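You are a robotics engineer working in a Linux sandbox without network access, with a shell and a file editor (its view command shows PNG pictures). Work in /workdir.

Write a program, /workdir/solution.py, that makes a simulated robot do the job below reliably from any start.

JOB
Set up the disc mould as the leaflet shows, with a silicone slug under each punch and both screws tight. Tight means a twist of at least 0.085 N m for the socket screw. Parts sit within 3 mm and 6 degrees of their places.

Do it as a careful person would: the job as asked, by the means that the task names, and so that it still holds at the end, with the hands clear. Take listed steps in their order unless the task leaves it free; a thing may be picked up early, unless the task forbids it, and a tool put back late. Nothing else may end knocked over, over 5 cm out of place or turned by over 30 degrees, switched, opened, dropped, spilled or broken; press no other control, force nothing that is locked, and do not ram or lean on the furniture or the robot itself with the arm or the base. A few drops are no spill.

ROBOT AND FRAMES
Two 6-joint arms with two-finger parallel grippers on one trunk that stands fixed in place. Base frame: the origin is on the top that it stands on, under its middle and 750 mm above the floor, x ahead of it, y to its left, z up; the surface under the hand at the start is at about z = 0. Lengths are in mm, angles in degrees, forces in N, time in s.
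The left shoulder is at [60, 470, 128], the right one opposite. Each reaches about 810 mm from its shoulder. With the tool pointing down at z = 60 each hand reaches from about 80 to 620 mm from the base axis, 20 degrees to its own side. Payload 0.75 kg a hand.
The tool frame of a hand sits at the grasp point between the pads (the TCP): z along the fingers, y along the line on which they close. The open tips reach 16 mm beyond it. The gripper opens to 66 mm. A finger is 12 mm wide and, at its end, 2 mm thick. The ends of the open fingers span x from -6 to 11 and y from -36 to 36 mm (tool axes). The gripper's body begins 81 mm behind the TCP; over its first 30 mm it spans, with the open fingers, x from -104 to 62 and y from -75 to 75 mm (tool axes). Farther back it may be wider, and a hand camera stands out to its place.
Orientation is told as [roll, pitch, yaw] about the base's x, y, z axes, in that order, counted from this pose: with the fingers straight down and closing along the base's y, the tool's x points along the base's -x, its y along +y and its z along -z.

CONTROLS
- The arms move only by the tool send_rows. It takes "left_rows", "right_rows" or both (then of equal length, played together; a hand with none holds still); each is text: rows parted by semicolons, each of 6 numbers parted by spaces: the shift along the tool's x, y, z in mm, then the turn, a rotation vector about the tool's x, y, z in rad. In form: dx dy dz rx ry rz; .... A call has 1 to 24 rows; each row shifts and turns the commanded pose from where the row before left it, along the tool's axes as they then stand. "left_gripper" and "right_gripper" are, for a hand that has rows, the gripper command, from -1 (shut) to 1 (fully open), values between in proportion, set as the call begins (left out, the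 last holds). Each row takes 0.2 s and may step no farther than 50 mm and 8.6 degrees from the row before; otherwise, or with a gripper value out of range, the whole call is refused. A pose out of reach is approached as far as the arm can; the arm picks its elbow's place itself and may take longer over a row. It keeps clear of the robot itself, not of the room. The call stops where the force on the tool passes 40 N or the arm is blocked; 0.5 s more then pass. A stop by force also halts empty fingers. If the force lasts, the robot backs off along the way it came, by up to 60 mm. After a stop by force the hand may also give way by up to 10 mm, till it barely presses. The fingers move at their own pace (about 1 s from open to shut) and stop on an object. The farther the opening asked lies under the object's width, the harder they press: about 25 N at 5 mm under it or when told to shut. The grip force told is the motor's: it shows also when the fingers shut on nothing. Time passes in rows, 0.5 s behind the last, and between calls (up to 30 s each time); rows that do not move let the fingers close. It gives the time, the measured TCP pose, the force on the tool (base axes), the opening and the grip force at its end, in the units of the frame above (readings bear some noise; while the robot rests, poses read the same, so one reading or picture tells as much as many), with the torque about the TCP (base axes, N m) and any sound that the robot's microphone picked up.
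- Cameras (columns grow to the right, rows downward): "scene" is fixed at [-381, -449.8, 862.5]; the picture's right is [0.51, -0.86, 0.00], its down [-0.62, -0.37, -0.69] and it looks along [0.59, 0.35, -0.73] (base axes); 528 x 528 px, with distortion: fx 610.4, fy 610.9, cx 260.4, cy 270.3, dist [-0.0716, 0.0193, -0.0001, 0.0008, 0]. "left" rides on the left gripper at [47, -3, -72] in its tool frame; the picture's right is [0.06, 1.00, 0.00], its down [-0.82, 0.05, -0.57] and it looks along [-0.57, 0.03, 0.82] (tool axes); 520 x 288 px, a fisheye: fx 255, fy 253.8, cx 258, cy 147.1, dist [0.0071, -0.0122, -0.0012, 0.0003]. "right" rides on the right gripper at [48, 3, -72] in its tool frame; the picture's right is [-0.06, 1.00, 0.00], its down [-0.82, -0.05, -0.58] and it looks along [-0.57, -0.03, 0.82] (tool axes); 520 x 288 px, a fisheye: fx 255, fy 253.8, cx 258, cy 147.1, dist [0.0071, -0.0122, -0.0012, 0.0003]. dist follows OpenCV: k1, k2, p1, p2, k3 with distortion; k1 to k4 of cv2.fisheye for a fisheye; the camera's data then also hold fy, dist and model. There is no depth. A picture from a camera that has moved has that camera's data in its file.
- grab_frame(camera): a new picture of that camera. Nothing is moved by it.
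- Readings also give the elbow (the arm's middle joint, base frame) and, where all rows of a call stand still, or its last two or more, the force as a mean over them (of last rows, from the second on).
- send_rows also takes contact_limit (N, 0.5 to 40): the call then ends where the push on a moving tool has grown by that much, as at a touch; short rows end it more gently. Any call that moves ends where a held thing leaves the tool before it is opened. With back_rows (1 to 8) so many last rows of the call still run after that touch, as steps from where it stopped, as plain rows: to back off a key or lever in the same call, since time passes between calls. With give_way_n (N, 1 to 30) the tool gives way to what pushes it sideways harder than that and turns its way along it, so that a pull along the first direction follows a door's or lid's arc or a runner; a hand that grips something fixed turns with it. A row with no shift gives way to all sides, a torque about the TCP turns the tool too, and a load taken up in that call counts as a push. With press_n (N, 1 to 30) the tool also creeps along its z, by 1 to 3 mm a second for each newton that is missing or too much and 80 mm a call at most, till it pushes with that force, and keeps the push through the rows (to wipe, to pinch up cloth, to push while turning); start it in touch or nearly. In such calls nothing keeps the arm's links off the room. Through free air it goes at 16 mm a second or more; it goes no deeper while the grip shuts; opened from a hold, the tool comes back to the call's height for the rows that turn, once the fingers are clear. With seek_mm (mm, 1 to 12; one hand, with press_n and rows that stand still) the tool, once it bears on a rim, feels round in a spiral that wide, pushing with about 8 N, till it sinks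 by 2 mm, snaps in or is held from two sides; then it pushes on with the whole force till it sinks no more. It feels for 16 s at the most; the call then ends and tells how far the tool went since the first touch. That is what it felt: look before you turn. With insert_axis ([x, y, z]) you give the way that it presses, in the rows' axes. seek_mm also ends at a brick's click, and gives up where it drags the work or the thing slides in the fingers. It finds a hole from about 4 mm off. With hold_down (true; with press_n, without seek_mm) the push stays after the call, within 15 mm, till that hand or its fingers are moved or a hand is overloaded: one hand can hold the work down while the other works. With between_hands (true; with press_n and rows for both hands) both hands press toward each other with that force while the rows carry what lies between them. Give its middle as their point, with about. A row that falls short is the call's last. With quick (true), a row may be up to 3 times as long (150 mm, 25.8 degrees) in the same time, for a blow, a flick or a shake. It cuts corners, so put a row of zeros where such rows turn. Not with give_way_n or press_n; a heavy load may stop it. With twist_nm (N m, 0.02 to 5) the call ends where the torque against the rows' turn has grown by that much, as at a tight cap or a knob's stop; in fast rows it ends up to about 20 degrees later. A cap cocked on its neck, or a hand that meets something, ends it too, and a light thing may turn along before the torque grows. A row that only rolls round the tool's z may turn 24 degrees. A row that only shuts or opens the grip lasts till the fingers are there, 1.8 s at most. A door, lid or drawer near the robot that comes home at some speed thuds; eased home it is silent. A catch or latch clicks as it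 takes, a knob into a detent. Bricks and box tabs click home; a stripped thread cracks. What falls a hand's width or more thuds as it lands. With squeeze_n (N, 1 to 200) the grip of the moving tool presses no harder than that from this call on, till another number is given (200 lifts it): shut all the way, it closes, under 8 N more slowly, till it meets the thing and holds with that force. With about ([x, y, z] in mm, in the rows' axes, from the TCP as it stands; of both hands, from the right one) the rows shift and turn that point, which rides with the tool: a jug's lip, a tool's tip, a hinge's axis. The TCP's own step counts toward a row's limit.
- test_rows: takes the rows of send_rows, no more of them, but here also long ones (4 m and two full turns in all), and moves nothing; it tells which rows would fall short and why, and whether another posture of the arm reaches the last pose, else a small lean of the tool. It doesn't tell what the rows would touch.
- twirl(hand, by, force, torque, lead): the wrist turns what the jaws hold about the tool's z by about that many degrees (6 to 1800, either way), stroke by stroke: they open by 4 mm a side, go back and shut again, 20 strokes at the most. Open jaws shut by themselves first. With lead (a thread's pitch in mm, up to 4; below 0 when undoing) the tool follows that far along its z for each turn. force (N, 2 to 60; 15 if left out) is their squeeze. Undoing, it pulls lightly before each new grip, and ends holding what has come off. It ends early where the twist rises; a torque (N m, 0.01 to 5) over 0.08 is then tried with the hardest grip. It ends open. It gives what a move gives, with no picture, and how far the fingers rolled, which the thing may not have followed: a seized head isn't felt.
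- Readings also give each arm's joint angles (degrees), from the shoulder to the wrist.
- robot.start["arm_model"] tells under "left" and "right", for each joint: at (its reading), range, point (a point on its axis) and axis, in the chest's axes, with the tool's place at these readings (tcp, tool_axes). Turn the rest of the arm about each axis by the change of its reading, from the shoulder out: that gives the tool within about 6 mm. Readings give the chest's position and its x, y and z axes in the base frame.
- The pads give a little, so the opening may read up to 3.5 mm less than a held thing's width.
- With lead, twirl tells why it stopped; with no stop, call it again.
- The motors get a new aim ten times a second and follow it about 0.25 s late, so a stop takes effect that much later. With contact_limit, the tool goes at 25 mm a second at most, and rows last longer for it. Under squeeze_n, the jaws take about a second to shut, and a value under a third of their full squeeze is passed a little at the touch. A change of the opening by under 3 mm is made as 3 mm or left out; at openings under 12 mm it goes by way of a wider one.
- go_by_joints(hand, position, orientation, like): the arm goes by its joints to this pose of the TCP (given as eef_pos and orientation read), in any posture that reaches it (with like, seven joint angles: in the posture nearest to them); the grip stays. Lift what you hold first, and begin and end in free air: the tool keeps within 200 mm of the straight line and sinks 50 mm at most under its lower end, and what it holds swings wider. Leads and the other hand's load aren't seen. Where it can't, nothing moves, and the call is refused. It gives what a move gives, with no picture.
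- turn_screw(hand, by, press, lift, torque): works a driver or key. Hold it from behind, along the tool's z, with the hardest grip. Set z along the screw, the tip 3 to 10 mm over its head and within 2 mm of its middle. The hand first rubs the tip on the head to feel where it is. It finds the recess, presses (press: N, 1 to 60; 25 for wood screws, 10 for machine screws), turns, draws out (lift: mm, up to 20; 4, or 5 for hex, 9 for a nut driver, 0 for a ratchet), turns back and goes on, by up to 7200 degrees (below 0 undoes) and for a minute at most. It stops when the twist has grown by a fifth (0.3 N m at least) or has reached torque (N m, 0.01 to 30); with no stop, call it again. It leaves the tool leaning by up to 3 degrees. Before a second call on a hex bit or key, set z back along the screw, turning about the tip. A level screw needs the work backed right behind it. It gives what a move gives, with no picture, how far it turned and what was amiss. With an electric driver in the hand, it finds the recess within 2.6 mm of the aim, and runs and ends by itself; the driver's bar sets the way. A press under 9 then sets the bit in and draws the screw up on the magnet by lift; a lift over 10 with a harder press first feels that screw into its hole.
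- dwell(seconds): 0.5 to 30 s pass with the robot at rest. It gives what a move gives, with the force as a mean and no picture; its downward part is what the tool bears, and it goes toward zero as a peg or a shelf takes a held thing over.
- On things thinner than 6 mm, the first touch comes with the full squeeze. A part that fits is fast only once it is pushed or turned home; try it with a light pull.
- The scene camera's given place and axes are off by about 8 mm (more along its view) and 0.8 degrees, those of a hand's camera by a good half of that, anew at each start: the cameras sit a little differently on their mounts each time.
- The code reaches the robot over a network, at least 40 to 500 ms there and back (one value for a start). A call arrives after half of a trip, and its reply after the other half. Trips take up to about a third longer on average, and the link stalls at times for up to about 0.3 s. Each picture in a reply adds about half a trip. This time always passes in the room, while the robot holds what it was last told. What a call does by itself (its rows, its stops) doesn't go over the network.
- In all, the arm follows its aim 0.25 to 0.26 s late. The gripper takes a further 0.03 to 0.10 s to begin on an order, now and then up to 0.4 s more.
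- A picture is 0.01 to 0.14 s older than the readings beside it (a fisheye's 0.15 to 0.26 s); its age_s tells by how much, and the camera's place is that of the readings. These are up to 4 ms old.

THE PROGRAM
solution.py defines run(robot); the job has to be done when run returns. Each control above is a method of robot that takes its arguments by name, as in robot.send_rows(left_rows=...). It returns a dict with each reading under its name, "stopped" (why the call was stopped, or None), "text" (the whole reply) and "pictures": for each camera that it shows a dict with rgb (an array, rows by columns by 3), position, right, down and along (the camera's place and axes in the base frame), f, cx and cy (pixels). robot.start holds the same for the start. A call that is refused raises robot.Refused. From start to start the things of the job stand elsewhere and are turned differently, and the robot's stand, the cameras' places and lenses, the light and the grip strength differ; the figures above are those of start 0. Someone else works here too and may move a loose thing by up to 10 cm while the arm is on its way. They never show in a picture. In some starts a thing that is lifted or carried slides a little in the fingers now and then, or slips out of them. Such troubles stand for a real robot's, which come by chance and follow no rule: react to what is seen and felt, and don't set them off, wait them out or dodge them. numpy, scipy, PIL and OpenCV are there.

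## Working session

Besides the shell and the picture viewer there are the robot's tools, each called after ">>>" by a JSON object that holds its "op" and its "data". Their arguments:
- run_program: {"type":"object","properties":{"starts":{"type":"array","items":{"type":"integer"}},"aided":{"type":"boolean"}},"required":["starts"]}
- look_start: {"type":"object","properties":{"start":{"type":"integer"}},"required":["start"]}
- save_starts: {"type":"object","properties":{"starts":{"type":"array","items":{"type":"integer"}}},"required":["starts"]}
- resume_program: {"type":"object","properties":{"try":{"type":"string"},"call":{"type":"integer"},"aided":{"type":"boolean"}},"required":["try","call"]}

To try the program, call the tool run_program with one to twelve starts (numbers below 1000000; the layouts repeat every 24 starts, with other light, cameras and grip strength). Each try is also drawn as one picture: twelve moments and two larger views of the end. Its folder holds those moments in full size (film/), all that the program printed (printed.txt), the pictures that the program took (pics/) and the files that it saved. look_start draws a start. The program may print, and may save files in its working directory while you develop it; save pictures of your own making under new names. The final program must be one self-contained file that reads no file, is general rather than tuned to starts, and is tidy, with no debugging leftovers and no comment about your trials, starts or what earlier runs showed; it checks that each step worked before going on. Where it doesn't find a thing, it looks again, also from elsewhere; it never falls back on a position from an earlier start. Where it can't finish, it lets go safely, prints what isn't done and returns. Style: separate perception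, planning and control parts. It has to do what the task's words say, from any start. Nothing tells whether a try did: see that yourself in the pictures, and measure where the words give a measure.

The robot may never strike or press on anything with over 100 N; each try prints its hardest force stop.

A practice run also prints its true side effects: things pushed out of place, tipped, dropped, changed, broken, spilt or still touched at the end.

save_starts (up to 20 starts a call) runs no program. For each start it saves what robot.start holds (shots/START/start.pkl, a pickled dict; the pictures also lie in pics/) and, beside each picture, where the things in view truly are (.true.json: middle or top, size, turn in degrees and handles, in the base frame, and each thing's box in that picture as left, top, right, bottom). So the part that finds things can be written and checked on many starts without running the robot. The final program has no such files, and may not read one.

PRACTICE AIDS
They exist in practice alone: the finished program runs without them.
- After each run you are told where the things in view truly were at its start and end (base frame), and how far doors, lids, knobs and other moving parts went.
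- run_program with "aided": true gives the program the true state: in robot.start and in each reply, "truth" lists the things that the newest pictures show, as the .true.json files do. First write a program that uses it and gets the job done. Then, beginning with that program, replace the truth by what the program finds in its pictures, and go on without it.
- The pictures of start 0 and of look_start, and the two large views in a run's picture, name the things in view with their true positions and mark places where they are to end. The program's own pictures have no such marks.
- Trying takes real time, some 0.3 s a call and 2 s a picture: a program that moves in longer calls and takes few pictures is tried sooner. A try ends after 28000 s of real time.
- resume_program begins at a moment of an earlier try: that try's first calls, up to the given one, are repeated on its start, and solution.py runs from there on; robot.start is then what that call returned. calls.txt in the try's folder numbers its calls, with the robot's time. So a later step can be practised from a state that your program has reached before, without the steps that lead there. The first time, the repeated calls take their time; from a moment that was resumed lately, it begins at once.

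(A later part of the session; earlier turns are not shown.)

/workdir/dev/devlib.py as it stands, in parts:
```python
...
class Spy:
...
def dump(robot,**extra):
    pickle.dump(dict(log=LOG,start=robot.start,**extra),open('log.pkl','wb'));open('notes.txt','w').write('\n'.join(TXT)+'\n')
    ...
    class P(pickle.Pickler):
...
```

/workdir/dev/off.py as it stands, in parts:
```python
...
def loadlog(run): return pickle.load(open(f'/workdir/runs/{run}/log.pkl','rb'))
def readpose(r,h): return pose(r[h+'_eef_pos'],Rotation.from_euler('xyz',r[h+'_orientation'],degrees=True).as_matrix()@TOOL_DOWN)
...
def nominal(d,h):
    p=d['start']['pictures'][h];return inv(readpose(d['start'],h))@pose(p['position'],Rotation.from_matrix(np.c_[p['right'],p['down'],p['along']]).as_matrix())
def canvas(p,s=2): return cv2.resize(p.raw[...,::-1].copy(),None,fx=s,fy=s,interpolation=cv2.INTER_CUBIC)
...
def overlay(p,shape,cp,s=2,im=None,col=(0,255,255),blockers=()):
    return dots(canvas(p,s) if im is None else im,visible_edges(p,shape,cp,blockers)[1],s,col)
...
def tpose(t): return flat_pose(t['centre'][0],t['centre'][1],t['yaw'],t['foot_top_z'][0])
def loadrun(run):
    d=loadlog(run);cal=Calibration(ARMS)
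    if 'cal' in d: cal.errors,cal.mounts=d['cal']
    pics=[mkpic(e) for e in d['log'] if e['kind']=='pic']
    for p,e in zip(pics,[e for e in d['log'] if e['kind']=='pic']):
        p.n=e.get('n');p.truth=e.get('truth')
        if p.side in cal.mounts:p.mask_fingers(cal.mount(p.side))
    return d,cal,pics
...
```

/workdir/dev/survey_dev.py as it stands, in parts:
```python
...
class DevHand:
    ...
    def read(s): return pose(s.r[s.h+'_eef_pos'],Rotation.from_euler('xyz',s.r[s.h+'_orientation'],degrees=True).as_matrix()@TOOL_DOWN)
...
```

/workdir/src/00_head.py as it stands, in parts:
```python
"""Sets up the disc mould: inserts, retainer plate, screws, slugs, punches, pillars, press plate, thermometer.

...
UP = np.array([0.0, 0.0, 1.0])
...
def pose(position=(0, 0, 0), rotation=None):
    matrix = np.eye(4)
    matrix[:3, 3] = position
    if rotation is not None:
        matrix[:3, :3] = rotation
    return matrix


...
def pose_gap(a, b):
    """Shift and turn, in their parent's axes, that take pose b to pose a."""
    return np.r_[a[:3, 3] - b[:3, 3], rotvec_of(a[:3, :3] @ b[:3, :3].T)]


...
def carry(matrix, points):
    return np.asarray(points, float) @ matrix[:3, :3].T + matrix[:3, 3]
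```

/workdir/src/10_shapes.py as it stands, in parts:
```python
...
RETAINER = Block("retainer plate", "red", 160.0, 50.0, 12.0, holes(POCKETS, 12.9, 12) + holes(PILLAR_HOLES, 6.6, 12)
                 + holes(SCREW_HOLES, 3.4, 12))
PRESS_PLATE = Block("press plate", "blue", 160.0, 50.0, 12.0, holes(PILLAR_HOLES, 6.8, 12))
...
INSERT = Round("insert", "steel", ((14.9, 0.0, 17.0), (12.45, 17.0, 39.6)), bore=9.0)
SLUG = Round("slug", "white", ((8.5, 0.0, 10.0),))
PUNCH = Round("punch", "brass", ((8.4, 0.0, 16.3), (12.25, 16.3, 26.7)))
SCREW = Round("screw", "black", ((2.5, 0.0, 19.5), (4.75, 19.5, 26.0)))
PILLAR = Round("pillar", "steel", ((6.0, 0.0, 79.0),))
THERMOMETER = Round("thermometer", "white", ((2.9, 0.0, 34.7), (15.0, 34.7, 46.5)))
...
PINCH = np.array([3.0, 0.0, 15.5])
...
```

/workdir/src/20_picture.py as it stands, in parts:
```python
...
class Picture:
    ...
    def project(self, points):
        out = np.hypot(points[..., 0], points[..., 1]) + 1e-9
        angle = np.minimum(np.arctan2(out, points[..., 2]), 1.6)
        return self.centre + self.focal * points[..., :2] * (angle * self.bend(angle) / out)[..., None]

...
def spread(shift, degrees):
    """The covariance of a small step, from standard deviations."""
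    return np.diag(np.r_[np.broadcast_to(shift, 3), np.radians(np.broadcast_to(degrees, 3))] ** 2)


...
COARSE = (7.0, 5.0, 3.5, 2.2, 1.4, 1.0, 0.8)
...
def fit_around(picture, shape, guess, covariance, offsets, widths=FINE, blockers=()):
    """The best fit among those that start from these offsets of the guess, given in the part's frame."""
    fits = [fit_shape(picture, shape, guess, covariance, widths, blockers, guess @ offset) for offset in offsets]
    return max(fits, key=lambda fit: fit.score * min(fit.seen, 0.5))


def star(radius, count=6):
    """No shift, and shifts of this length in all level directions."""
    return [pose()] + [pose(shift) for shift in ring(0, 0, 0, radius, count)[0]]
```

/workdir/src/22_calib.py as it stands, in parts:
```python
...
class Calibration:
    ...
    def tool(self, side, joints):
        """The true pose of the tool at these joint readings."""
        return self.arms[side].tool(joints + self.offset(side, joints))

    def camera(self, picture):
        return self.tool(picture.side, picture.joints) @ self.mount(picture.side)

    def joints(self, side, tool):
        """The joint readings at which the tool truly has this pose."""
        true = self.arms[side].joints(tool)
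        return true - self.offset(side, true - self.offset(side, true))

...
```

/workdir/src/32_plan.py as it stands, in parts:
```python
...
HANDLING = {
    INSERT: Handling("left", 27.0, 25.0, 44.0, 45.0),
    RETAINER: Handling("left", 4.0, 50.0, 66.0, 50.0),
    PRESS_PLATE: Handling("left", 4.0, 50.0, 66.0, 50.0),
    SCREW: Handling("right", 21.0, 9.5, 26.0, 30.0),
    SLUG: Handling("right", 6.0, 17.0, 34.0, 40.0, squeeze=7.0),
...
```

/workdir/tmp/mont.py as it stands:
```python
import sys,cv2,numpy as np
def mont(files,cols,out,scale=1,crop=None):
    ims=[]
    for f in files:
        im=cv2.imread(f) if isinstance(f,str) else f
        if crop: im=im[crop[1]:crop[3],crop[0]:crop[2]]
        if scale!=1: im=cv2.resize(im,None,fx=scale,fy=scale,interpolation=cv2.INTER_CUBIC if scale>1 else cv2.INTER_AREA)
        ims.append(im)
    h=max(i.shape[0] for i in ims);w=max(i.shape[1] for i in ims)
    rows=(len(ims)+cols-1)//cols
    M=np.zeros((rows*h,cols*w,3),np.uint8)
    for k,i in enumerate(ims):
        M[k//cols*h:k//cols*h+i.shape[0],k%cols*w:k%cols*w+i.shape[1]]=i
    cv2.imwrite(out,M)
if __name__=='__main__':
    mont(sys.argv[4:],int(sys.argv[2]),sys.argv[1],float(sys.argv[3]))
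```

View /workdir/tmp/v.png

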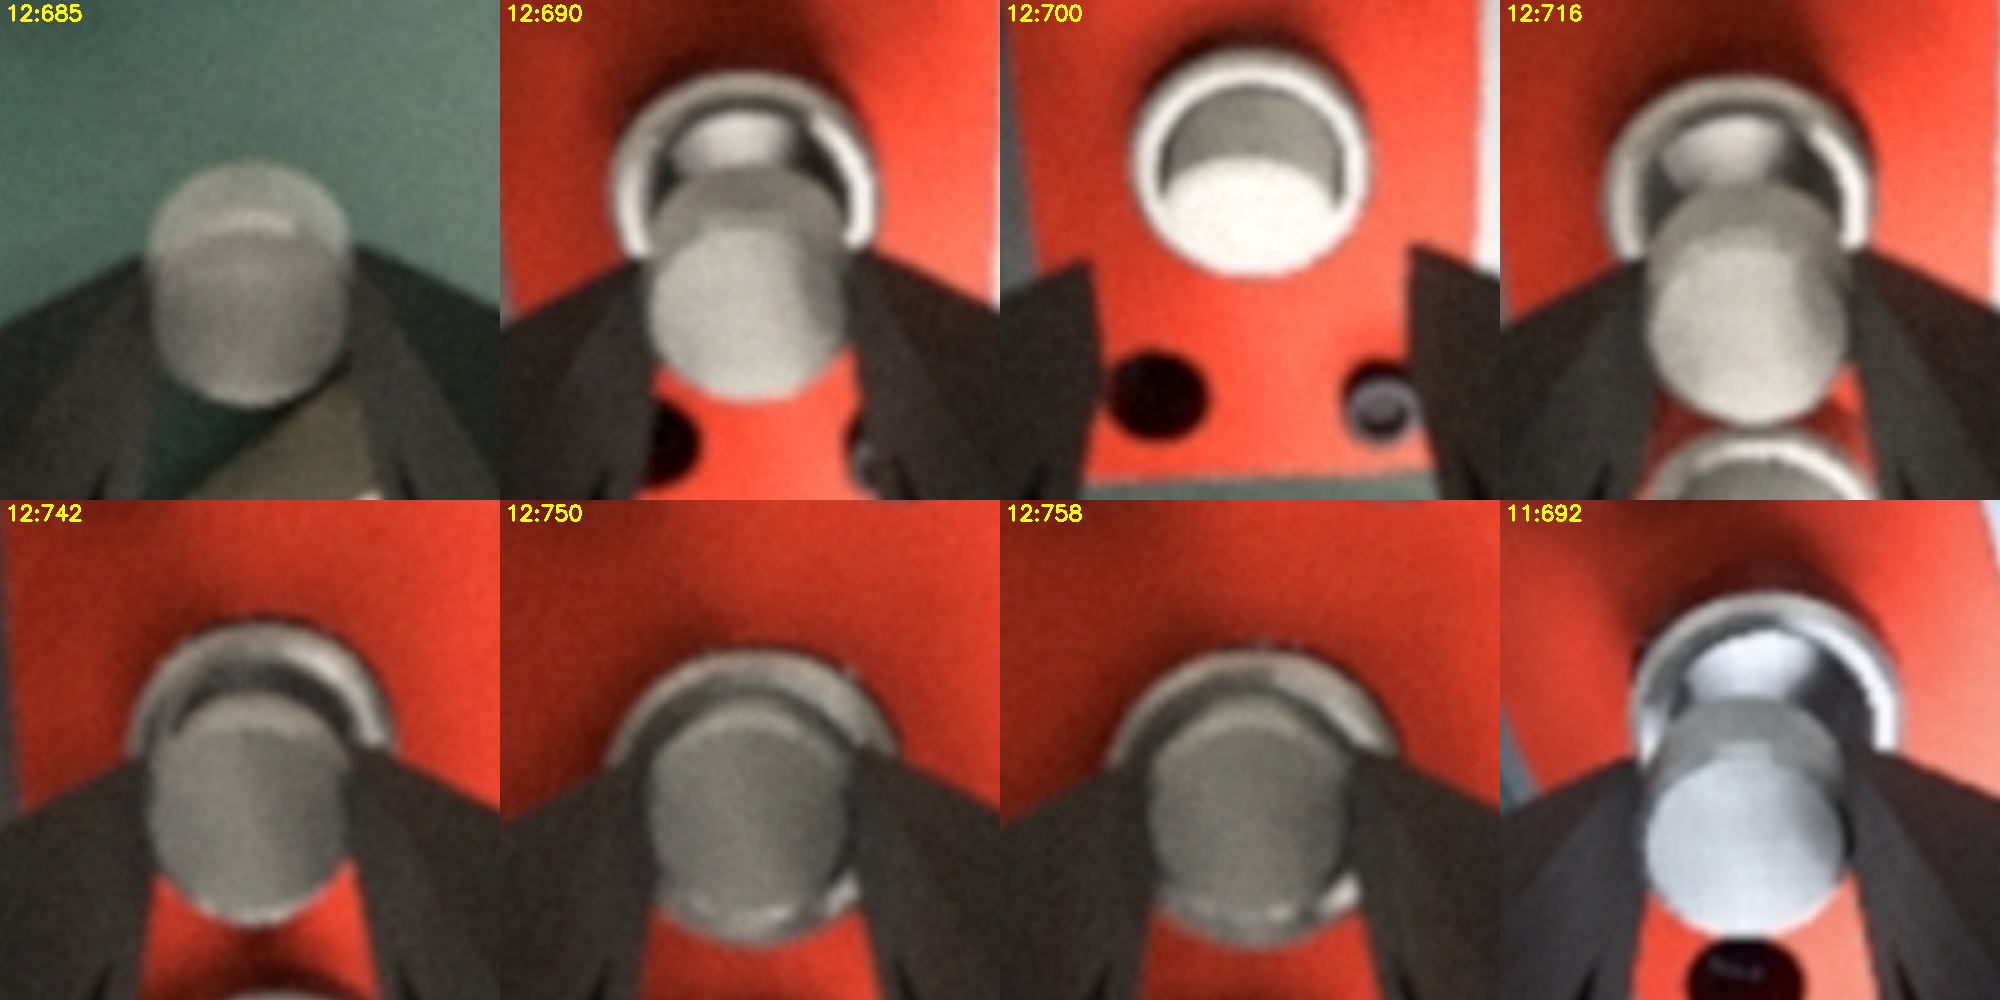

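```bash
cd /workdir && cat > tmp/s1.py <<'E'
exec(open('/workdir/dev/off.py').read())
from scipy.optimize import minimize
NAMES={'cavity insert':INSERT,'brass punch':PUNCH,'silicone slug':SLUG,'socket screw':SCREW,'guide pillar':PILLAR,'stem thermometer':THERMOMETER}
S={n:[] for n in NAMES}
for s in (5,7,9,11,12):
    d,cal,pics=loadrun('023_start%d'%s)
    notes=open('/workdir/runs/023_start%d/notes.txt'%s).read().split('\n')
    for l in notes:
        w=l.split()
        if len(w)>2 and w[1]=='spare':
            p=[p for p in pics if p.n==int(w[0])][0];C=cal.camera(p);tool=cal.tool(p.side,p.joints)
            c=[t for t in p.truth if t['name'] in NAMES and NAMES[t['name']].name==w[2]]
            if not c: continue
            t=min(c,key=lambda t:norm(t['centre'][:2]-tool[:2,3]))
            if norm(t['centre'][:2]-tool[:2,3])<25 and t['tilt']<5: S[t['name']].append((s,p,C,tpose(t)))
pickle.dump(S,open('/workdir/tmp/S.pkl','wb'))
for n,L in S.items():
    sh=NAMES[n];out=[]
    for s,p,C,T in L:
        f=fit_around(p,sh,inv(C)@T,spread((4,4,6),(.3,.3,1)),star(3),COARSE[1:]);out.append((s,f.score,(C@f.pose)[2,3]-T[2,3]))
    out=np.array(out);print(n,len(L),'score %.2f'%out[:,1].mean(),'dz by start',[round(float(np.median(out[out[:,0]==s,2])),1) for s in set(out[:,0])],'sd %.1f'%out[:,2].std())
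E
python tmp/s1.py
```

```text
cavity insert 30 score 0.70 dz by start [-1.4, -3.7, -11.9, -2.3, -0.9] sd 4.4
brass punch 12 score 0.86 dz by start [-1.2, -4.3] sd 1.8
silicone slug 22 score 0.86 dz by start [-2.3, -2.9, -2.5, -4.5] sd 1.1
socket screw 9 score 0.66 dz by start [-1.8, -3.0, -1.4, -0.4] sd 1.2
guide pillar 8 score 0.69 dz by start [-0.1, -4.4] sd 2.2
stem thermometer 4 score 0.63 dz by start [-1.0, -8.5] sd 4.1
```

```bash
cd /workdir && cat > tmp/s2.py <<'E'
exec(open('/workdir/dev/off.py').read())
NAMES={'cavity insert':INSERT,'brass punch':PUNCH,'silicone slug':SLUG,'socket screw':SCREW,'guide pillar':PILLAR,'stem thermometer':THERMOMETER}
S=pickle.load(open('/workdir/tmp/S.pkl','rb'));rows=[]
for n,L in S.items():
    sh=NAMES[n];ims=[]
    for s,p,C,T in [L[1],L[-1]]:
        f=fit_around(p,sh,inv(C)@T,spread((4,4,.2),(.3,.3,1)),star(3),COARSE[1:])
        for dr in (0,1):
            c=p.project(carry(f.pose,[[0,0,sh.height*(.85 if sh.height>50 else .65)]]))[0];z=4 if sh.radius>12 else 6
            im=overlay(p,sh,f.pose,z) if dr else canvas(p,z)
            ims.append(cv2.getRectSubPix(im,(480,520),(float(c[0]*z),float(c[1]*z))))
    rows.append(np.hstack(ims))
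cv2.imwrite('/workdir/tmp/v.png',np.vstack(rows[:3]));cv2.imwrite('/workdir/tmp/w.png',np.vstack(rows[3:]))
E
python tmp/s2.py
```

```text
(no output)
```

View /workdir/tmp/v.png

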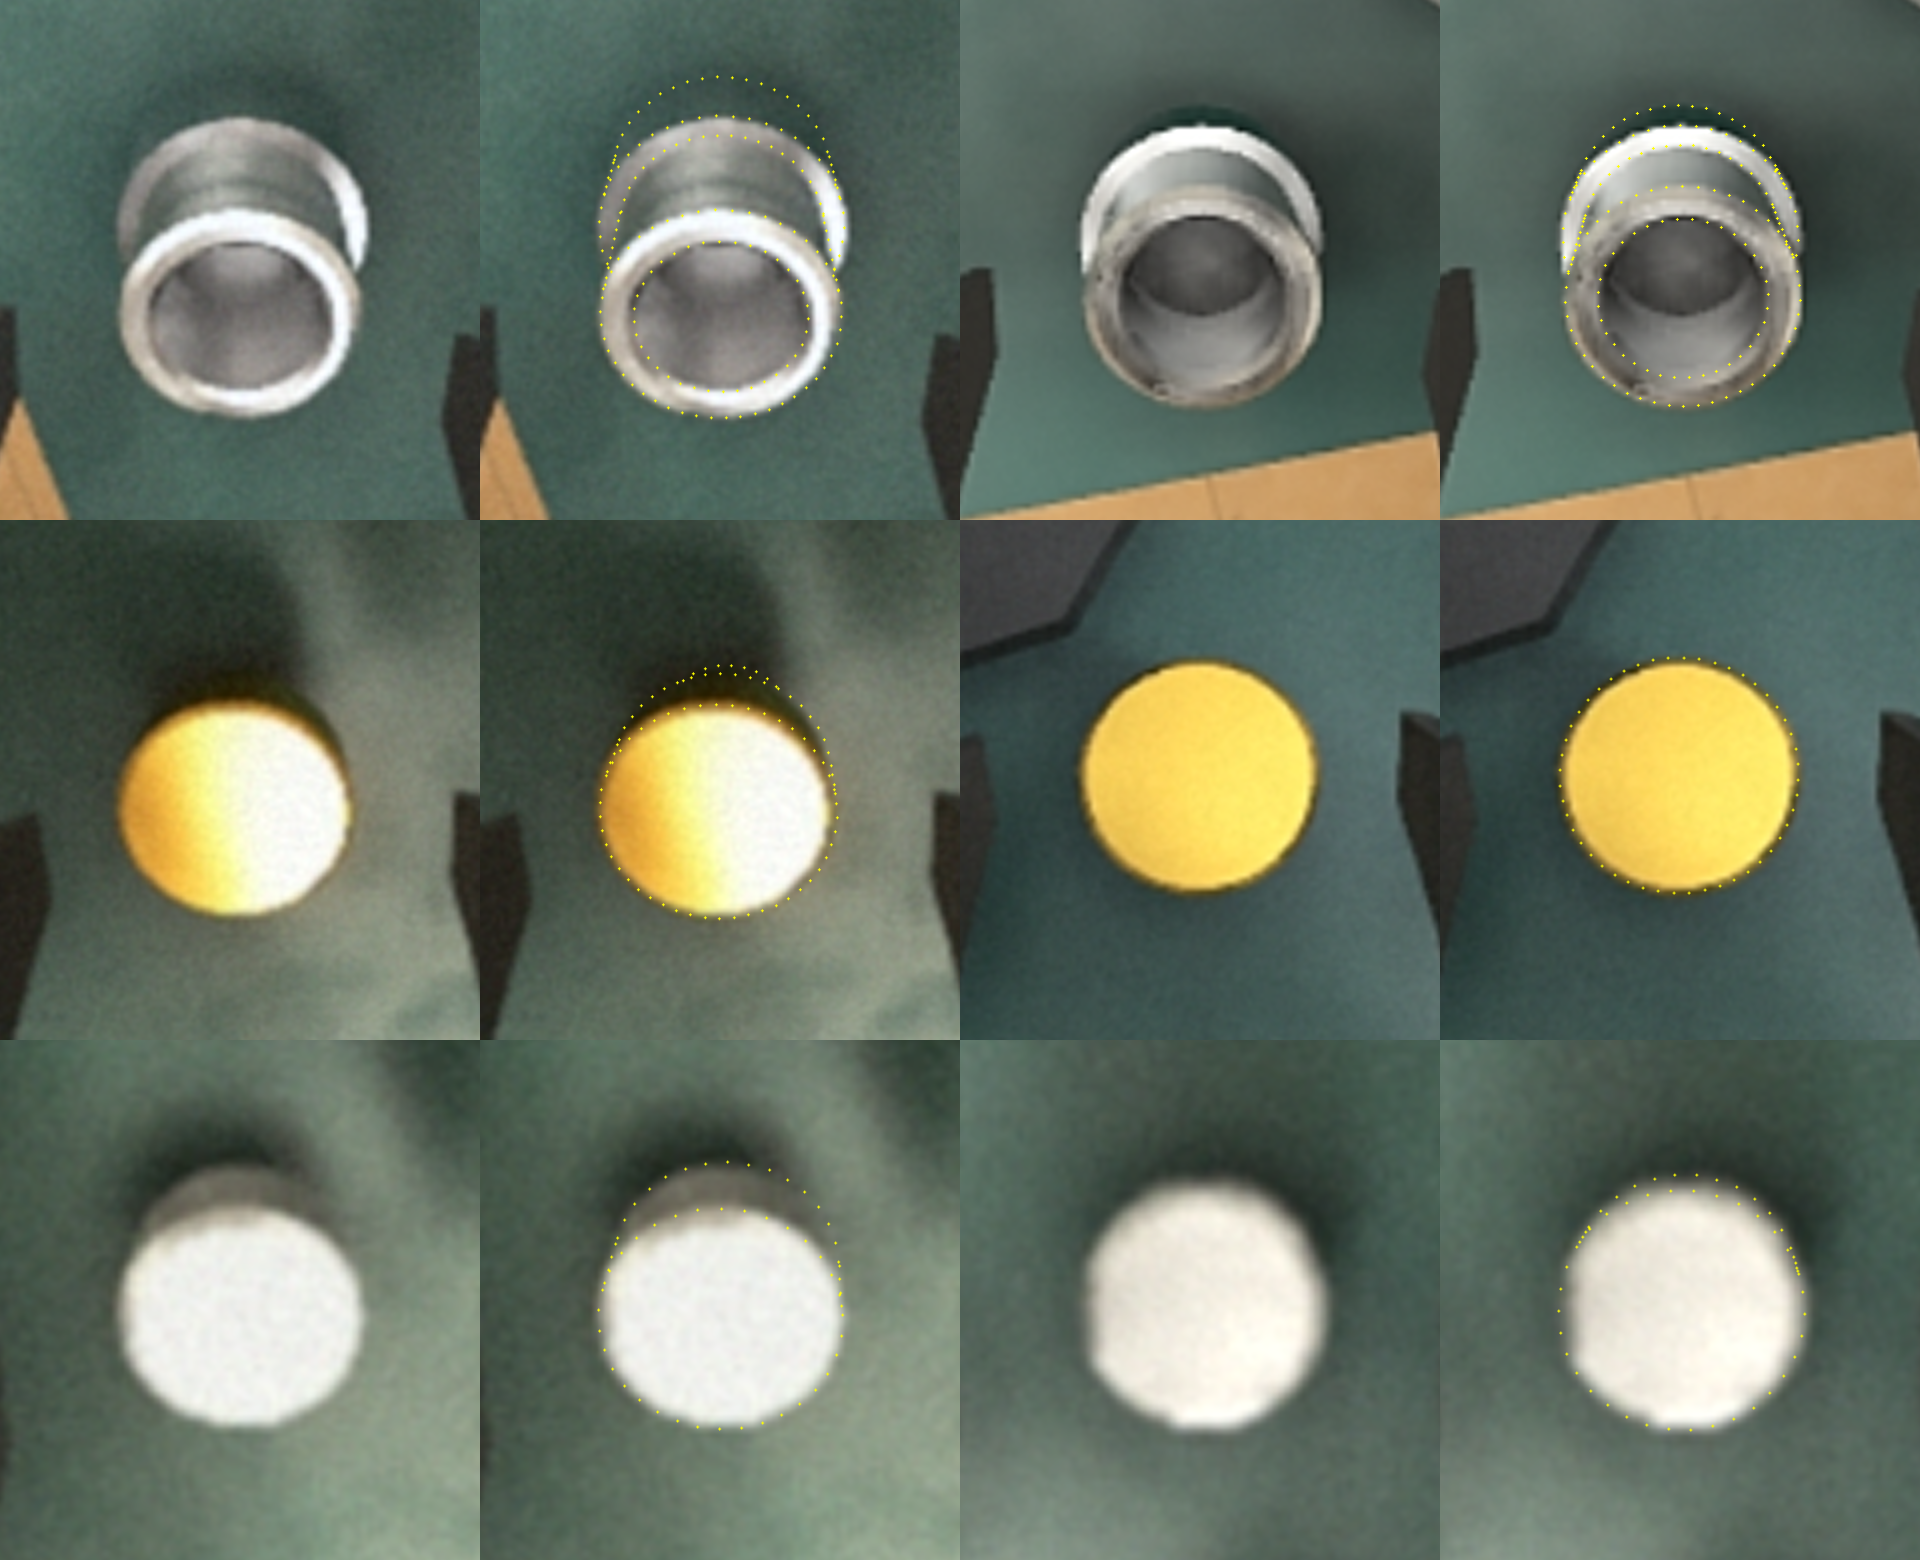

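View /workdir/tmp/w.png

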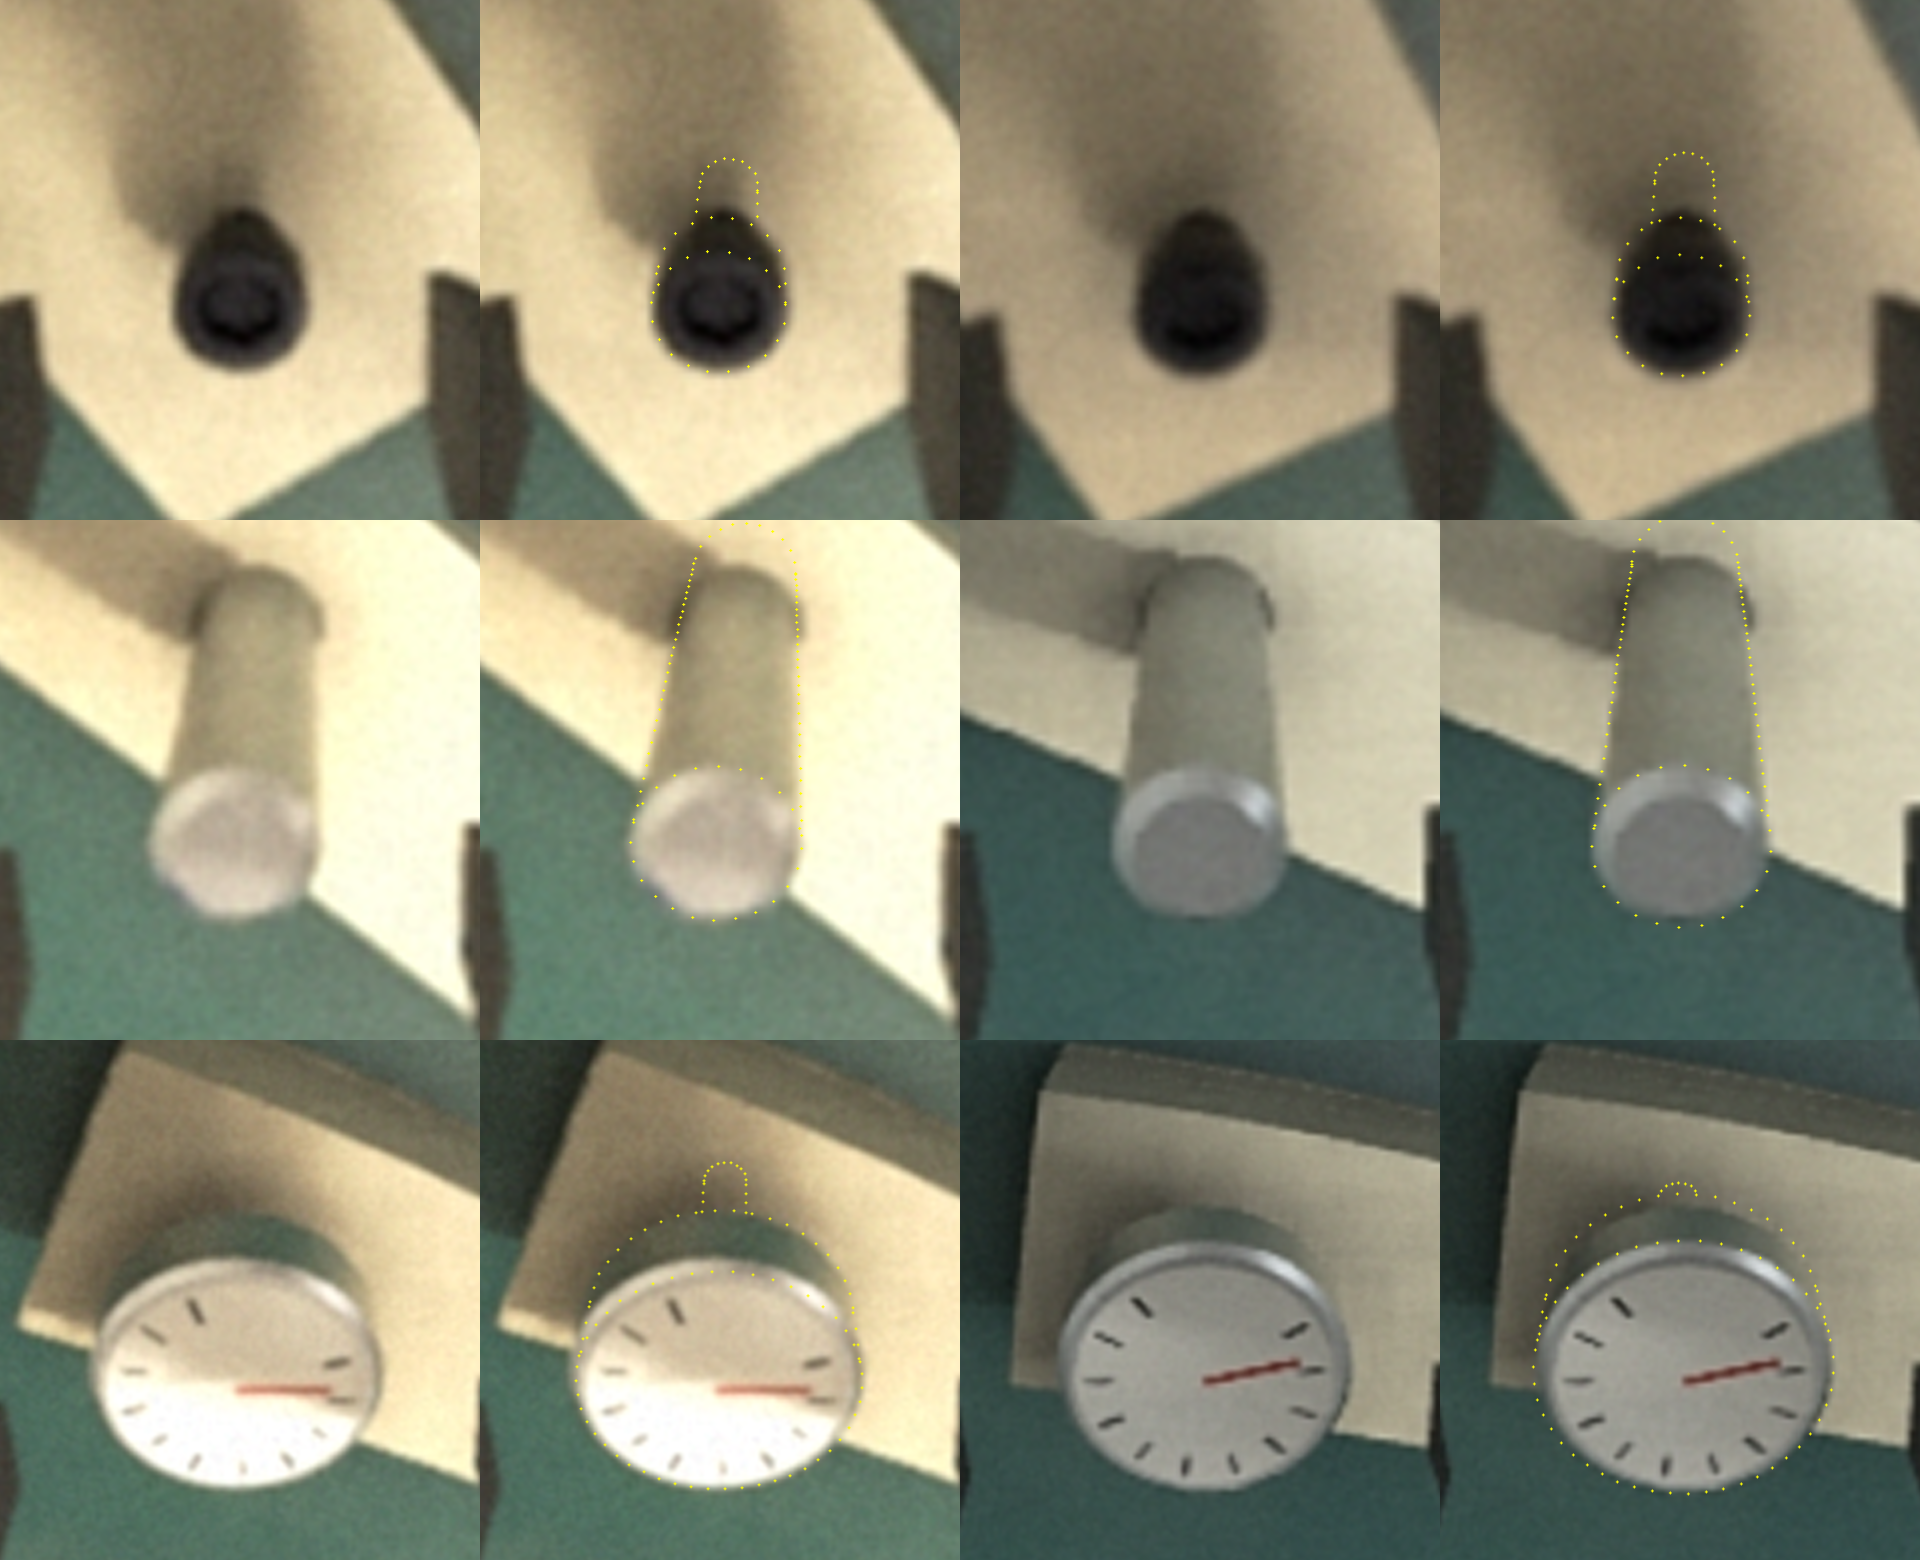

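```bash
cd /workdir && cat > tmp/h1.py <<'E'
exec(open('/workdir/dev/off.py').read())
import re
NAMES={'cavity insert':INSERT,'retainer plate':RETAINER,'press plate':PRESS_PLATE,'brass punch':PUNCH,'silicone slug':SLUG,'socket screw':SCREW,'guide pillar':PILLAR,'stem thermometer':THERMOMETER}
for run in sys.argv[1:]:
    d,cal,pics=loadrun(run);P={p.n:p for p in pics};cur=None;line=''
    for l in open('/workdir/runs/%s/notes.txt'%run):
        w=l.split()
        if len(w)<2: continue
        if w[1]=='take':
            if line and flag: print(line)
            cur=w[2];line='%s %s %s:'%(run[4:],w[0],cur);flag=False;first=None
        if w[1]=='TROUBLE' and 'left the tool' in l: line+=' LEFT@'+w[0];flag=True
        if w[1]=='held':
            p=P[int(w[0])];tool=cal.tool(p.side,p.joints)
            c=[t for t in p.truth if t['name'] in NAMES and NAMES[t['name']].name.split()[0]==cur]
            if not c: line+=' -';continue
            t=min(c,key=lambda t:norm(t['centre']-tool[:3,3]));r=carry(inv(tool),t['centre'])
            first=r if first is None else first
            sl=float(w[w.index('slid')+1])>float(w[2])+.18
            line+=' %s[%.0f %.0f t%d%s]'%(w[0],r[0]-first[0],r[2]-first[2],t['tilt'],'*' if sl else '')
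            flag|=bool(t['tilt']>3 or abs(r[2]-first[2])>2 or sl)
    if flag: print(line)
E
python tmp/h1.py 023_start{1,2,4,5,7,9,11,12} | cut -c1-260
```

```text
start1 80 insert: 91[0 0 t0] 94[4 0 t1] 96[4 1 t1] 104[4 1 t3] 118[5 -0 t4]
start1 433 slug: 443[0 0 t0*]

start4 114 insert: 124[0 0 t0] 127[1 0 t1] 129[1 3 t1] 133[2 1 t1]
start4 319 screw: 330[0 0 t3] 333[-2 -2 t4] 335[-2 -2 t2]
start4 350 screw: LEFT@360
start5 205 retainer: LEFT@215
start5 242 retainer: 254[0 0 t0] 257[-2 1 t0] 260[-0 2 t0] 269[-1 1 t1] 288[-1 1 t1] 305[-1 2 t1]
start5 334 screw: 346[0 0 t2] 349[1 -3 t1] 351[0 -2 t1]
start5 368 screw: 380[0 0 t0] 383[39 23 t0] 385[41 4 t0]
start5 658 slug: 671[0 0 t0] 674[-1 -3 t0] 676[-1 -3 t3*]
start5 792 punch: 805[0 0 t2] 808[-1 -3 t2] 810[-1 -1 t2]
start5 823 pillar: 834[0 0 t1] 837[-0 -3 t1] 839[0 -4 t1]
start5 865 pillar: 878[0 0 t0] 881[1 -3 t1] 883[1 -2 t1]
start5 910 press: LEFT@920
start5 983 thermometer: 996[0 0 t1] 999[-1 -3 t2] 1001[-2 -2 t3]
start7 288 screw: 299[0 0 t0] 302[-58 21 t0] 304[-57 5 t0]
start7 532 slug: 543[0 0 t0] 546[3 2 t1] 548[2 1 t0] 557[2 1 t3] 569[2 1 t4] 581[3 2 t5]
start7 621 slug: 634[0 0 t1] 637[2 1 t1] 639[2 2 t1]
start7 769 punch: 779[0 0 t2] 782[0 2 t2] 784[1 3 t2]
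start7 891 press: 904[0 0 t0] 907[-1 5 t1*] 910[0 6 t1]
start7 927 thermometer: 940[0 0 t1*] 943[2 0 t2] 945[2 0 t1] 953[3 -0 t2] 964[3 1 t2] 974[2 1 t2]
start9 77 insert: 88[0 0 t0*] 91[-2 2 t1] 93[-2 1 t1]
start11 80 insert: 91[0 0 t0] 94[-2 -1 t1] 96[-1 0 t1] 103[-1 -1 t4] 121[-1 -0 t5] 135[-1 -0 t4] 144[-0 -0 t5]
start11 396 screw: 406[0 0 t0] 409[15 20 t0] 411[15 2 t0]
start11 676 slug: 687[0 0 t0] 690[1 -1 t1] 692[1 -1 t1] 700[1 -0 t2*] 705[1 -2 t17] 720[4 -5 t5*]
start12 163 insert: 176[0 0 t1] 180[-3 -1 t1] 182[-2 -1 t0] 190[-2 -2 t3] 206[-3 -2 t2] 221[-2 -2 t3] 234[-2 -1 t4] 247[-2 -2 t4] 261[-2 -2 t3] 274[-2 -1 t3] 290[-2 -1 t4] 304[-1 -2 t5]
start12 332 retainer: 345[0 0 t0] 348[-1 1 t1] 351[0 1 t0] 360[1 2 t1]
start12 388 screw: 401[0 0 t0] 404[113 23 t0] 406[117 8 t0]
start12 671 slug: 685[0 0 t0] 688[-1 2 t1] 690[0 2 t1]
start12 726 slug: 737[0 0 t1] 740[-3 1 t3] 742[-2 1 t2*] 750[-3 1 t3*] 758[-2 1 t4]
```

```bash
cd /workdir && cat > tmp/h2.py <<'E'
exec(open('/workdir/dev/off.py').read())
NAMES={'cavity insert':INSERT,'retainer plate':RETAINER,'press plate':PRESS_PLATE,'brass punch':PUNCH,'silicone slug':SLUG,'socket screw':SCREW,'guide pillar':PILLAR,'stem thermometer':THERMOMETER}
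run=sys.argv[1]
d,cal,pics=loadrun(run);P={p.n:p for p in pics}
for l in open('/workdir/runs/%s/notes.txt'%run):
    w=l.split()
    if len(w)<3: continue
    if w[1]=='take': cur=w[2]
    if w[1]=='cal': print(l)
    if w[1]=='group' and w[2]=='rack': print(l.strip())
    if w[1]=='held' and cur in sys.argv[2].split(','):
        p=P[int(w[0])];tool=cal.tool(p.side,p.joints)
        c=[t for t in p.truth if t['name'] in NAMES and NAMES[t['name']].name.split()[0]==cur]
        if not c: continue
        t=min(c,key=lambda t:norm(t['centre']-tool[:3,3]))
        sh=NAMES[t['name']];c=carry(tool,PINCH)+UP*(sh.height/2-HANDLING[sh].tips)
        print(w[0],cur,'true-est',np.array(t['centre'])-c,'at',c.round(),p.joints.round())
E
python tmp/h2.py 023_start5 screw,pillar,punch | cut -c1-200
```

```text
  80 cal [array([ 0.53,  0.27, -0.42, -1.47, -0.74,  1.07, -0.16, -0.04]), array([-0.78, -0.1 , -0.39,  1.3 ,  0.41,  2.46,  0.19, -0.  ])]

338   group rack 0.86 0.31 [ 2.6   1.12  0.25  0.19 -0.13 -0.17]
346 screw true-est [-2.65 -0.33 -1.55] at [ 297. -162.   57.] [ 53.  12. 104.  -2.  64.  -9.]
349 screw true-est [-4.13 -1.55  1.61] at [203.  15.  81.] [74. 34. 64. -1. 84. -2.]
351 screw true-est [-3.84 -1.08  0.95] at [207.  14.  61.] [74. 35. 67. -1. 80. -2.]
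372   group rack 0.81 0.34 [-1.48  0.49  0.64  0.35 -0.05 -0.17]
380 screw true-est [-91.99 218.78 -17.87] at [ 293. -205.   57.] [ 50.   7. 112.  -1.  63. -14.]
383 screw true-est [-25.24 137.58 -39.67] at [ 226. -124.   79.] [ 64.  10. 102.  -0.  69.   3.]
385 screw true-est [-27.16 136.56 -22.31] at [ 228. -123.   61.] [ 64.  13. 102.   0.  67.   2.]
722 punch true-est [-3.44 -1.37  5.04] at [ 107. -121.   47.] [ 83.   7. 114.  -1.  59.   4.]
725 punch true-est [-2.75 -1.84  4.93] at [216. -19.  85.] [72. 27. 75. -2. 78. -6.]
727 punch true-est [-3.84 -1.05  5.52] at [217. -18.  68.] [72. 28. 77. -1. 76. -6.]
739 punch true-est [-3.92 -0.68  5.54] at [217. -18.  57.] [71. 30. 76. -1. 77. -6.]
773 punch true-est [-0.62 -1.11  0.12] at [ 133. -292.   55.] [ 67. -10. 135.   0.  72.   3.]
776 punch true-est [-2.76  0.06  1.66] at [215. -55.  89.] [71. 33. 67. -2. 98. -7.]
778 punch true-est [-3.32 -0.83  1.03] at [216. -53.  72.] [71. 34. 68. -3. 95. -7.]
805 punch true-est [-1.68 -4.17  0.7 ] at [  84. -337.   53.] [ 78.  -8. 138.   0.  81.   0.]
808 punch true-est [-2.22 -2.41  2.41] at [214. -88.  89.] [ 73.  37.  65. -11. 109. -20.]
810 punch true-est [-2.11 -2.95  1.45] at [216. -86.  71.] [ 73.  38.  66. -11. 106. -20.]
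827   group rack 0.81 0.59 [-0.09  0.05 -0.76  0.37 -0.01  0.54]
834 pillar true-est [-2.24 -0.48  1.88] at [ 297. -253.   77.] [ 44.  -2. 115.  -2.  67.  -4.]
837 pillar true-est [-3.45 -0.9   5.33] at [228.  13. 105.] [72. 34. 56. -2. 90. -4.]
839 pillar true-est [-3.79 -1.05  5.54] at [230.  14.  87.] [72. 34. 60. -2. 86. -4.]
869   group rack 0.76 0.75 [-0.03 -0.51  0.31  0.25  0.1   0.17]
878 pillar true-est [-1.25  0.05 -1.66] at [ 297. -300.   82.] [ 36.  -8. 121.  -1.  67.   3.]
881 pillar true-est [-3.   -1.3   1.17] at [ 200. -123.  105.] [68.  6. 99. -1. 76. -7.]
883 pillar true-est [-2.7  -1.16 -0.08] at [ 204. -121.   89.] [ 68.   7. 101.  -1.  73.  -8.]
987   group rack 0.76 0.67 [ 0.78  0.31  0.61  0.31 -0.26 -0.38]
```

```bash
cd /workdir && cat > tmp/h3.py <<'E'
exec(open('/workdir/dev/off.py').read())
for s in (5,7,9,11,12):
    d=loadlog('023_start%d'%s);L=d['log'];out=[];dt=[]
    for k,e in enumerate(L):
        if e['kind']=='pic':
            h=e['h'];c=readpose(e['r'],h)@nominal(d,h);out.append((norm(c[:3,3]-e['pic']['position']),e['pic'].get('age_s',0)))
        elif k and L[k-1]['kind']==e['kind']=='send_rows':
            rows=[v for a,v in e['k'].items() if a.endswith('_rows')][0].count(';')+1
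            if rows==1 and len(e['k'])==1: dt.append(e['r']['clock']-L[k-1]['r']['clock']-.7)
    out=np.array(out);print(s,'moved after reply',np.percentile(out[:,0],[50,90,100]),'age',np.percentile(out[:,1],[0,50,100]),'gap between calls',np.percentile(dt,[10,50,90]))
print(e['pic'].keys() if e['kind']=='pic' else '',[k for k in L[3]['r']])
E
python tmp/h3.py; cat dev/lagview.py | head -20
```

```text
5 moved after reply [1.15 1.95 2.78] age [0.16 0.23 0.26] gap between calls [0.3 0.4 0.4]
7 moved after reply [1.22 1.81 2.65] age [0.16 0.19 0.22] gap between calls [-0.   0.1  0.1]
9 moved after reply [0.92 1.46 2.12] age [0.21 0.22 0.24] gap between calls [0.  0.1 0.2]
11 moved after reply [1.16 1.94 2.68] age [0.18 0.23 0.26] gap between calls [0.1 0.1 0.1]
12 moved after reply [0.94 1.82 2.29] age [0.2  0.22 0.25] gap between calls [0.2 0.3 0.3]
dict_keys(['position', 'right', 'down', 'along', 'f', 'cx', 'cy', 'fy', 'dist', 'model', 'age_s', 'rgb']) ['stopped', 'text', 'clock', 'left_eef_pos', 'left_orientation', 'left_ft_force', 'left_moment', 'left_finger_gap', 'left_gripper_force', 'left_joint angles', 'left_elbow', 'right_eef_pos', 'right_orientation', 'right_ft_force', 'right_moment', 'right_finger_gap', 'right_gripper_force', 'right_joint angles', 'right_elbow', "right joints allow a turn about the tool's z of", 'chest position', 'chest axes', 'truth']
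from dev.off import *
def lags(run,side,a,b,show=True):
    d=loadlog(run);A=ARMS[side];prev=None;cmd=None;pc=None;out=[]
    for e in d['log']:
        if e['kind']=='pic':
            if show and a<e['n']<b:print(e['n'],'pic')
            continue
        r=e['r'];T=readpose(r,side);q=A.joints(T)
        if e['kind']=='go_by_joints':
            if e['k']['hand']!=side:continue
            cmd=pose(e['k']['position'],Rotation.from_euler('xyz',e['k']['orientation'],degrees=True).as_matrix()@TOOL_DOWN)
        elif side+'_rows' in e['k'] and cmd is not None:
            for row in e['k'][side+'_rows'].split(';'): cmd=cmd@step_pose(np.array(row.split(),float))
        else: continue
        c=A.joints(cmd)
        if pc is not None:
            out.append((e['n'],c-pc,q-prev,c-q,q))
            if show and a<e['n']<b: print(e['n'],'dc',(c-pc)[[0,1,2,4]],'dq',(q-prev)[:5],'lag',(c-q)[:5],'z %.1f'%T[2,3])
        prev=q;pc=c
    return out
```

```bash
cd /workdir && cat > tmp/h4.py <<'E'
exec(open('/workdir/dev/off.py').read())
d=loadlog('023_start%s'%sys.argv[1]);L=d['log']
for k,e in enumerate(L):
    if e['kind']=='pic' and int(sys.argv[2])<e['n']<int(sys.argv[3]):
        h=e['h'];T=readpose(e['r'],h);nom=nominal(d,h);p=e['pic']
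        C=pose(p['position'],Rotation.from_matrix(np.c_[p['right'],p['down'],p['along']]).as_matrix());T2=C@inv(nom)
        rows=np.array([r.split() for r in L[k-1]['k'][h+'_rows'].split(';')],float)
        print(e['n'],'moved',pose_gap(T2,T)*[1,1,1,57,57,57],'last row',T[:3,:3]@rows[-1,:3],len(rows),'age',p['age_s'])
print(d['start']['text'][:1500] if len(sys.argv)>4 else '')
E
python tmp/h4.py 7 765 850; python tmp/h4.py 5 790 840
```

```text
769 moved [ 1.39 -0.89  0.31 -0.03 -0.12  0.01] last row [0.1  0.13 6.88] 5 age 0.171
773 moved [ 0.35 -0.64  0.3  -0.01 -0.04  0.02] last row [ -7.23 -12.53  -4.38] 13 age 0.172
775 moved [ 0.41 -0.56  0.08  0.   -0.05  0.09] last row [-0.37 -2.23 -8.03] 3 age 0.185
779 moved [ 0.56 -0.7   0.73 -0.04  0.01  0.02] last row [ 0.05 -0.08  6.76] 6 age 0.183
782 moved [ 1.35 -0.59  0.64  0.03 -0.03  0.07] last row [-5.27 10.47 -0.4 ] 10 age 0.173
784 moved [ 0.94 -0.82  0.45 -0.06 -0.01  0.04] last row [ 0.55  0.29 -5.52] 3 age 0.162
799 moved [ 0.99 -0.71  0.58 -0.1  -0.06  0.06] last row [-0.05  0.05  6.83] 5 age 0.165
803 moved [ 1.36 -1.14 -0.17 -0.05  0.    0.06] last row [  2.45 -11.64  -0.22] 11 age 0.184
805 moved [ 0.64 -0.78 -0.11 -0.05 -0.05  0.08] last row [  0.13  -0.38 -10.48] 2 age 0.194
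812 moved [ 0.8  -0.92  0.16 -0.02 -0.    0.  ] last row [ 0.02 -0.13  7.28] 5 age 0.179
815 moved [ 1.26 -0.57 -0.13 -0.07 -0.05  0.  ] last row [-11.17   9.02  -0.43] 12 age 0.191
817 moved [ 1.34 -0.78 -0.33 -0.11 -0.09  0.11] last row [-1.55  1.34 -6.79] 2 age 0.191
845 moved [ 1.37 -0.5   0.5   0.03 -0.09  0.07] last row [0.12 0.28 7.82] 6 age 0.186
849 moved [ 0.43 -0.52  0.05 -0.04 -0.03  0.07] last row [ -3.53 -10.63  -2.17] 14 age 0.178

792 moved [ 1.66  0.57  0.29  0.13 -0.1   0.12] last row [ 0.11 -0.12  6.95] 5 age 0.232
796 moved [ 1.22  0.7   0.38  0.1  -0.15  0.23] last row [ -4.21 -14.36  -3.32] 12 age 0.244
798 moved [ 1.85  0.57 -0.05  0.16 -0.1   0.12] last row [ -0.29  -2.6  -10.43] 2 age 0.26
805 moved [ 1.67  0.37  0.7   0.13 -0.1   0.14] last row [0.04 0.02 8.  ] 5 age 0.238
808 moved [ 1.97  1.65  0.87  0.24 -0.13  0.16] last row [ 5.15  7.23 -0.92] 11 age 0.256
810 moved [ 1.53  0.98 -0.05  0.1  -0.11  0.17] last row [ 0.66 -0.12 -6.03] 3 age 0.257
823 moved [ 1.83  1.14  0.69  0.23 -0.12  0.16] last row [-0.01 -0.06  6.85] 5 age 0.235
827 moved [ 0.61 -0.19  0.39  0.11 -0.23  0.  ] last row [ 0.02 -9.44 -0.95] 10 age 0.229
829 moved [ 1.1   0.12 -0.14  0.03 -0.16  0.07] last row [-0.31 -0.46 -8.04] 3 age 0.26
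834 moved [ 1.26  0.25  0.13  0.05 -0.17  0.08] last row [0.1  0.01 7.21] 5 age 0.241
837 moved [ 1.61  1.02  0.24  0.17 -0.2  -0.01] last row [-11.51   8.29  -5.89] 15 age 0.261
839 moved [ 1.82  0.48  0.13  0.09 -0.11  0.07] last row [ 0.5  -0.08 -5.8 ] 3 age 0.235
```

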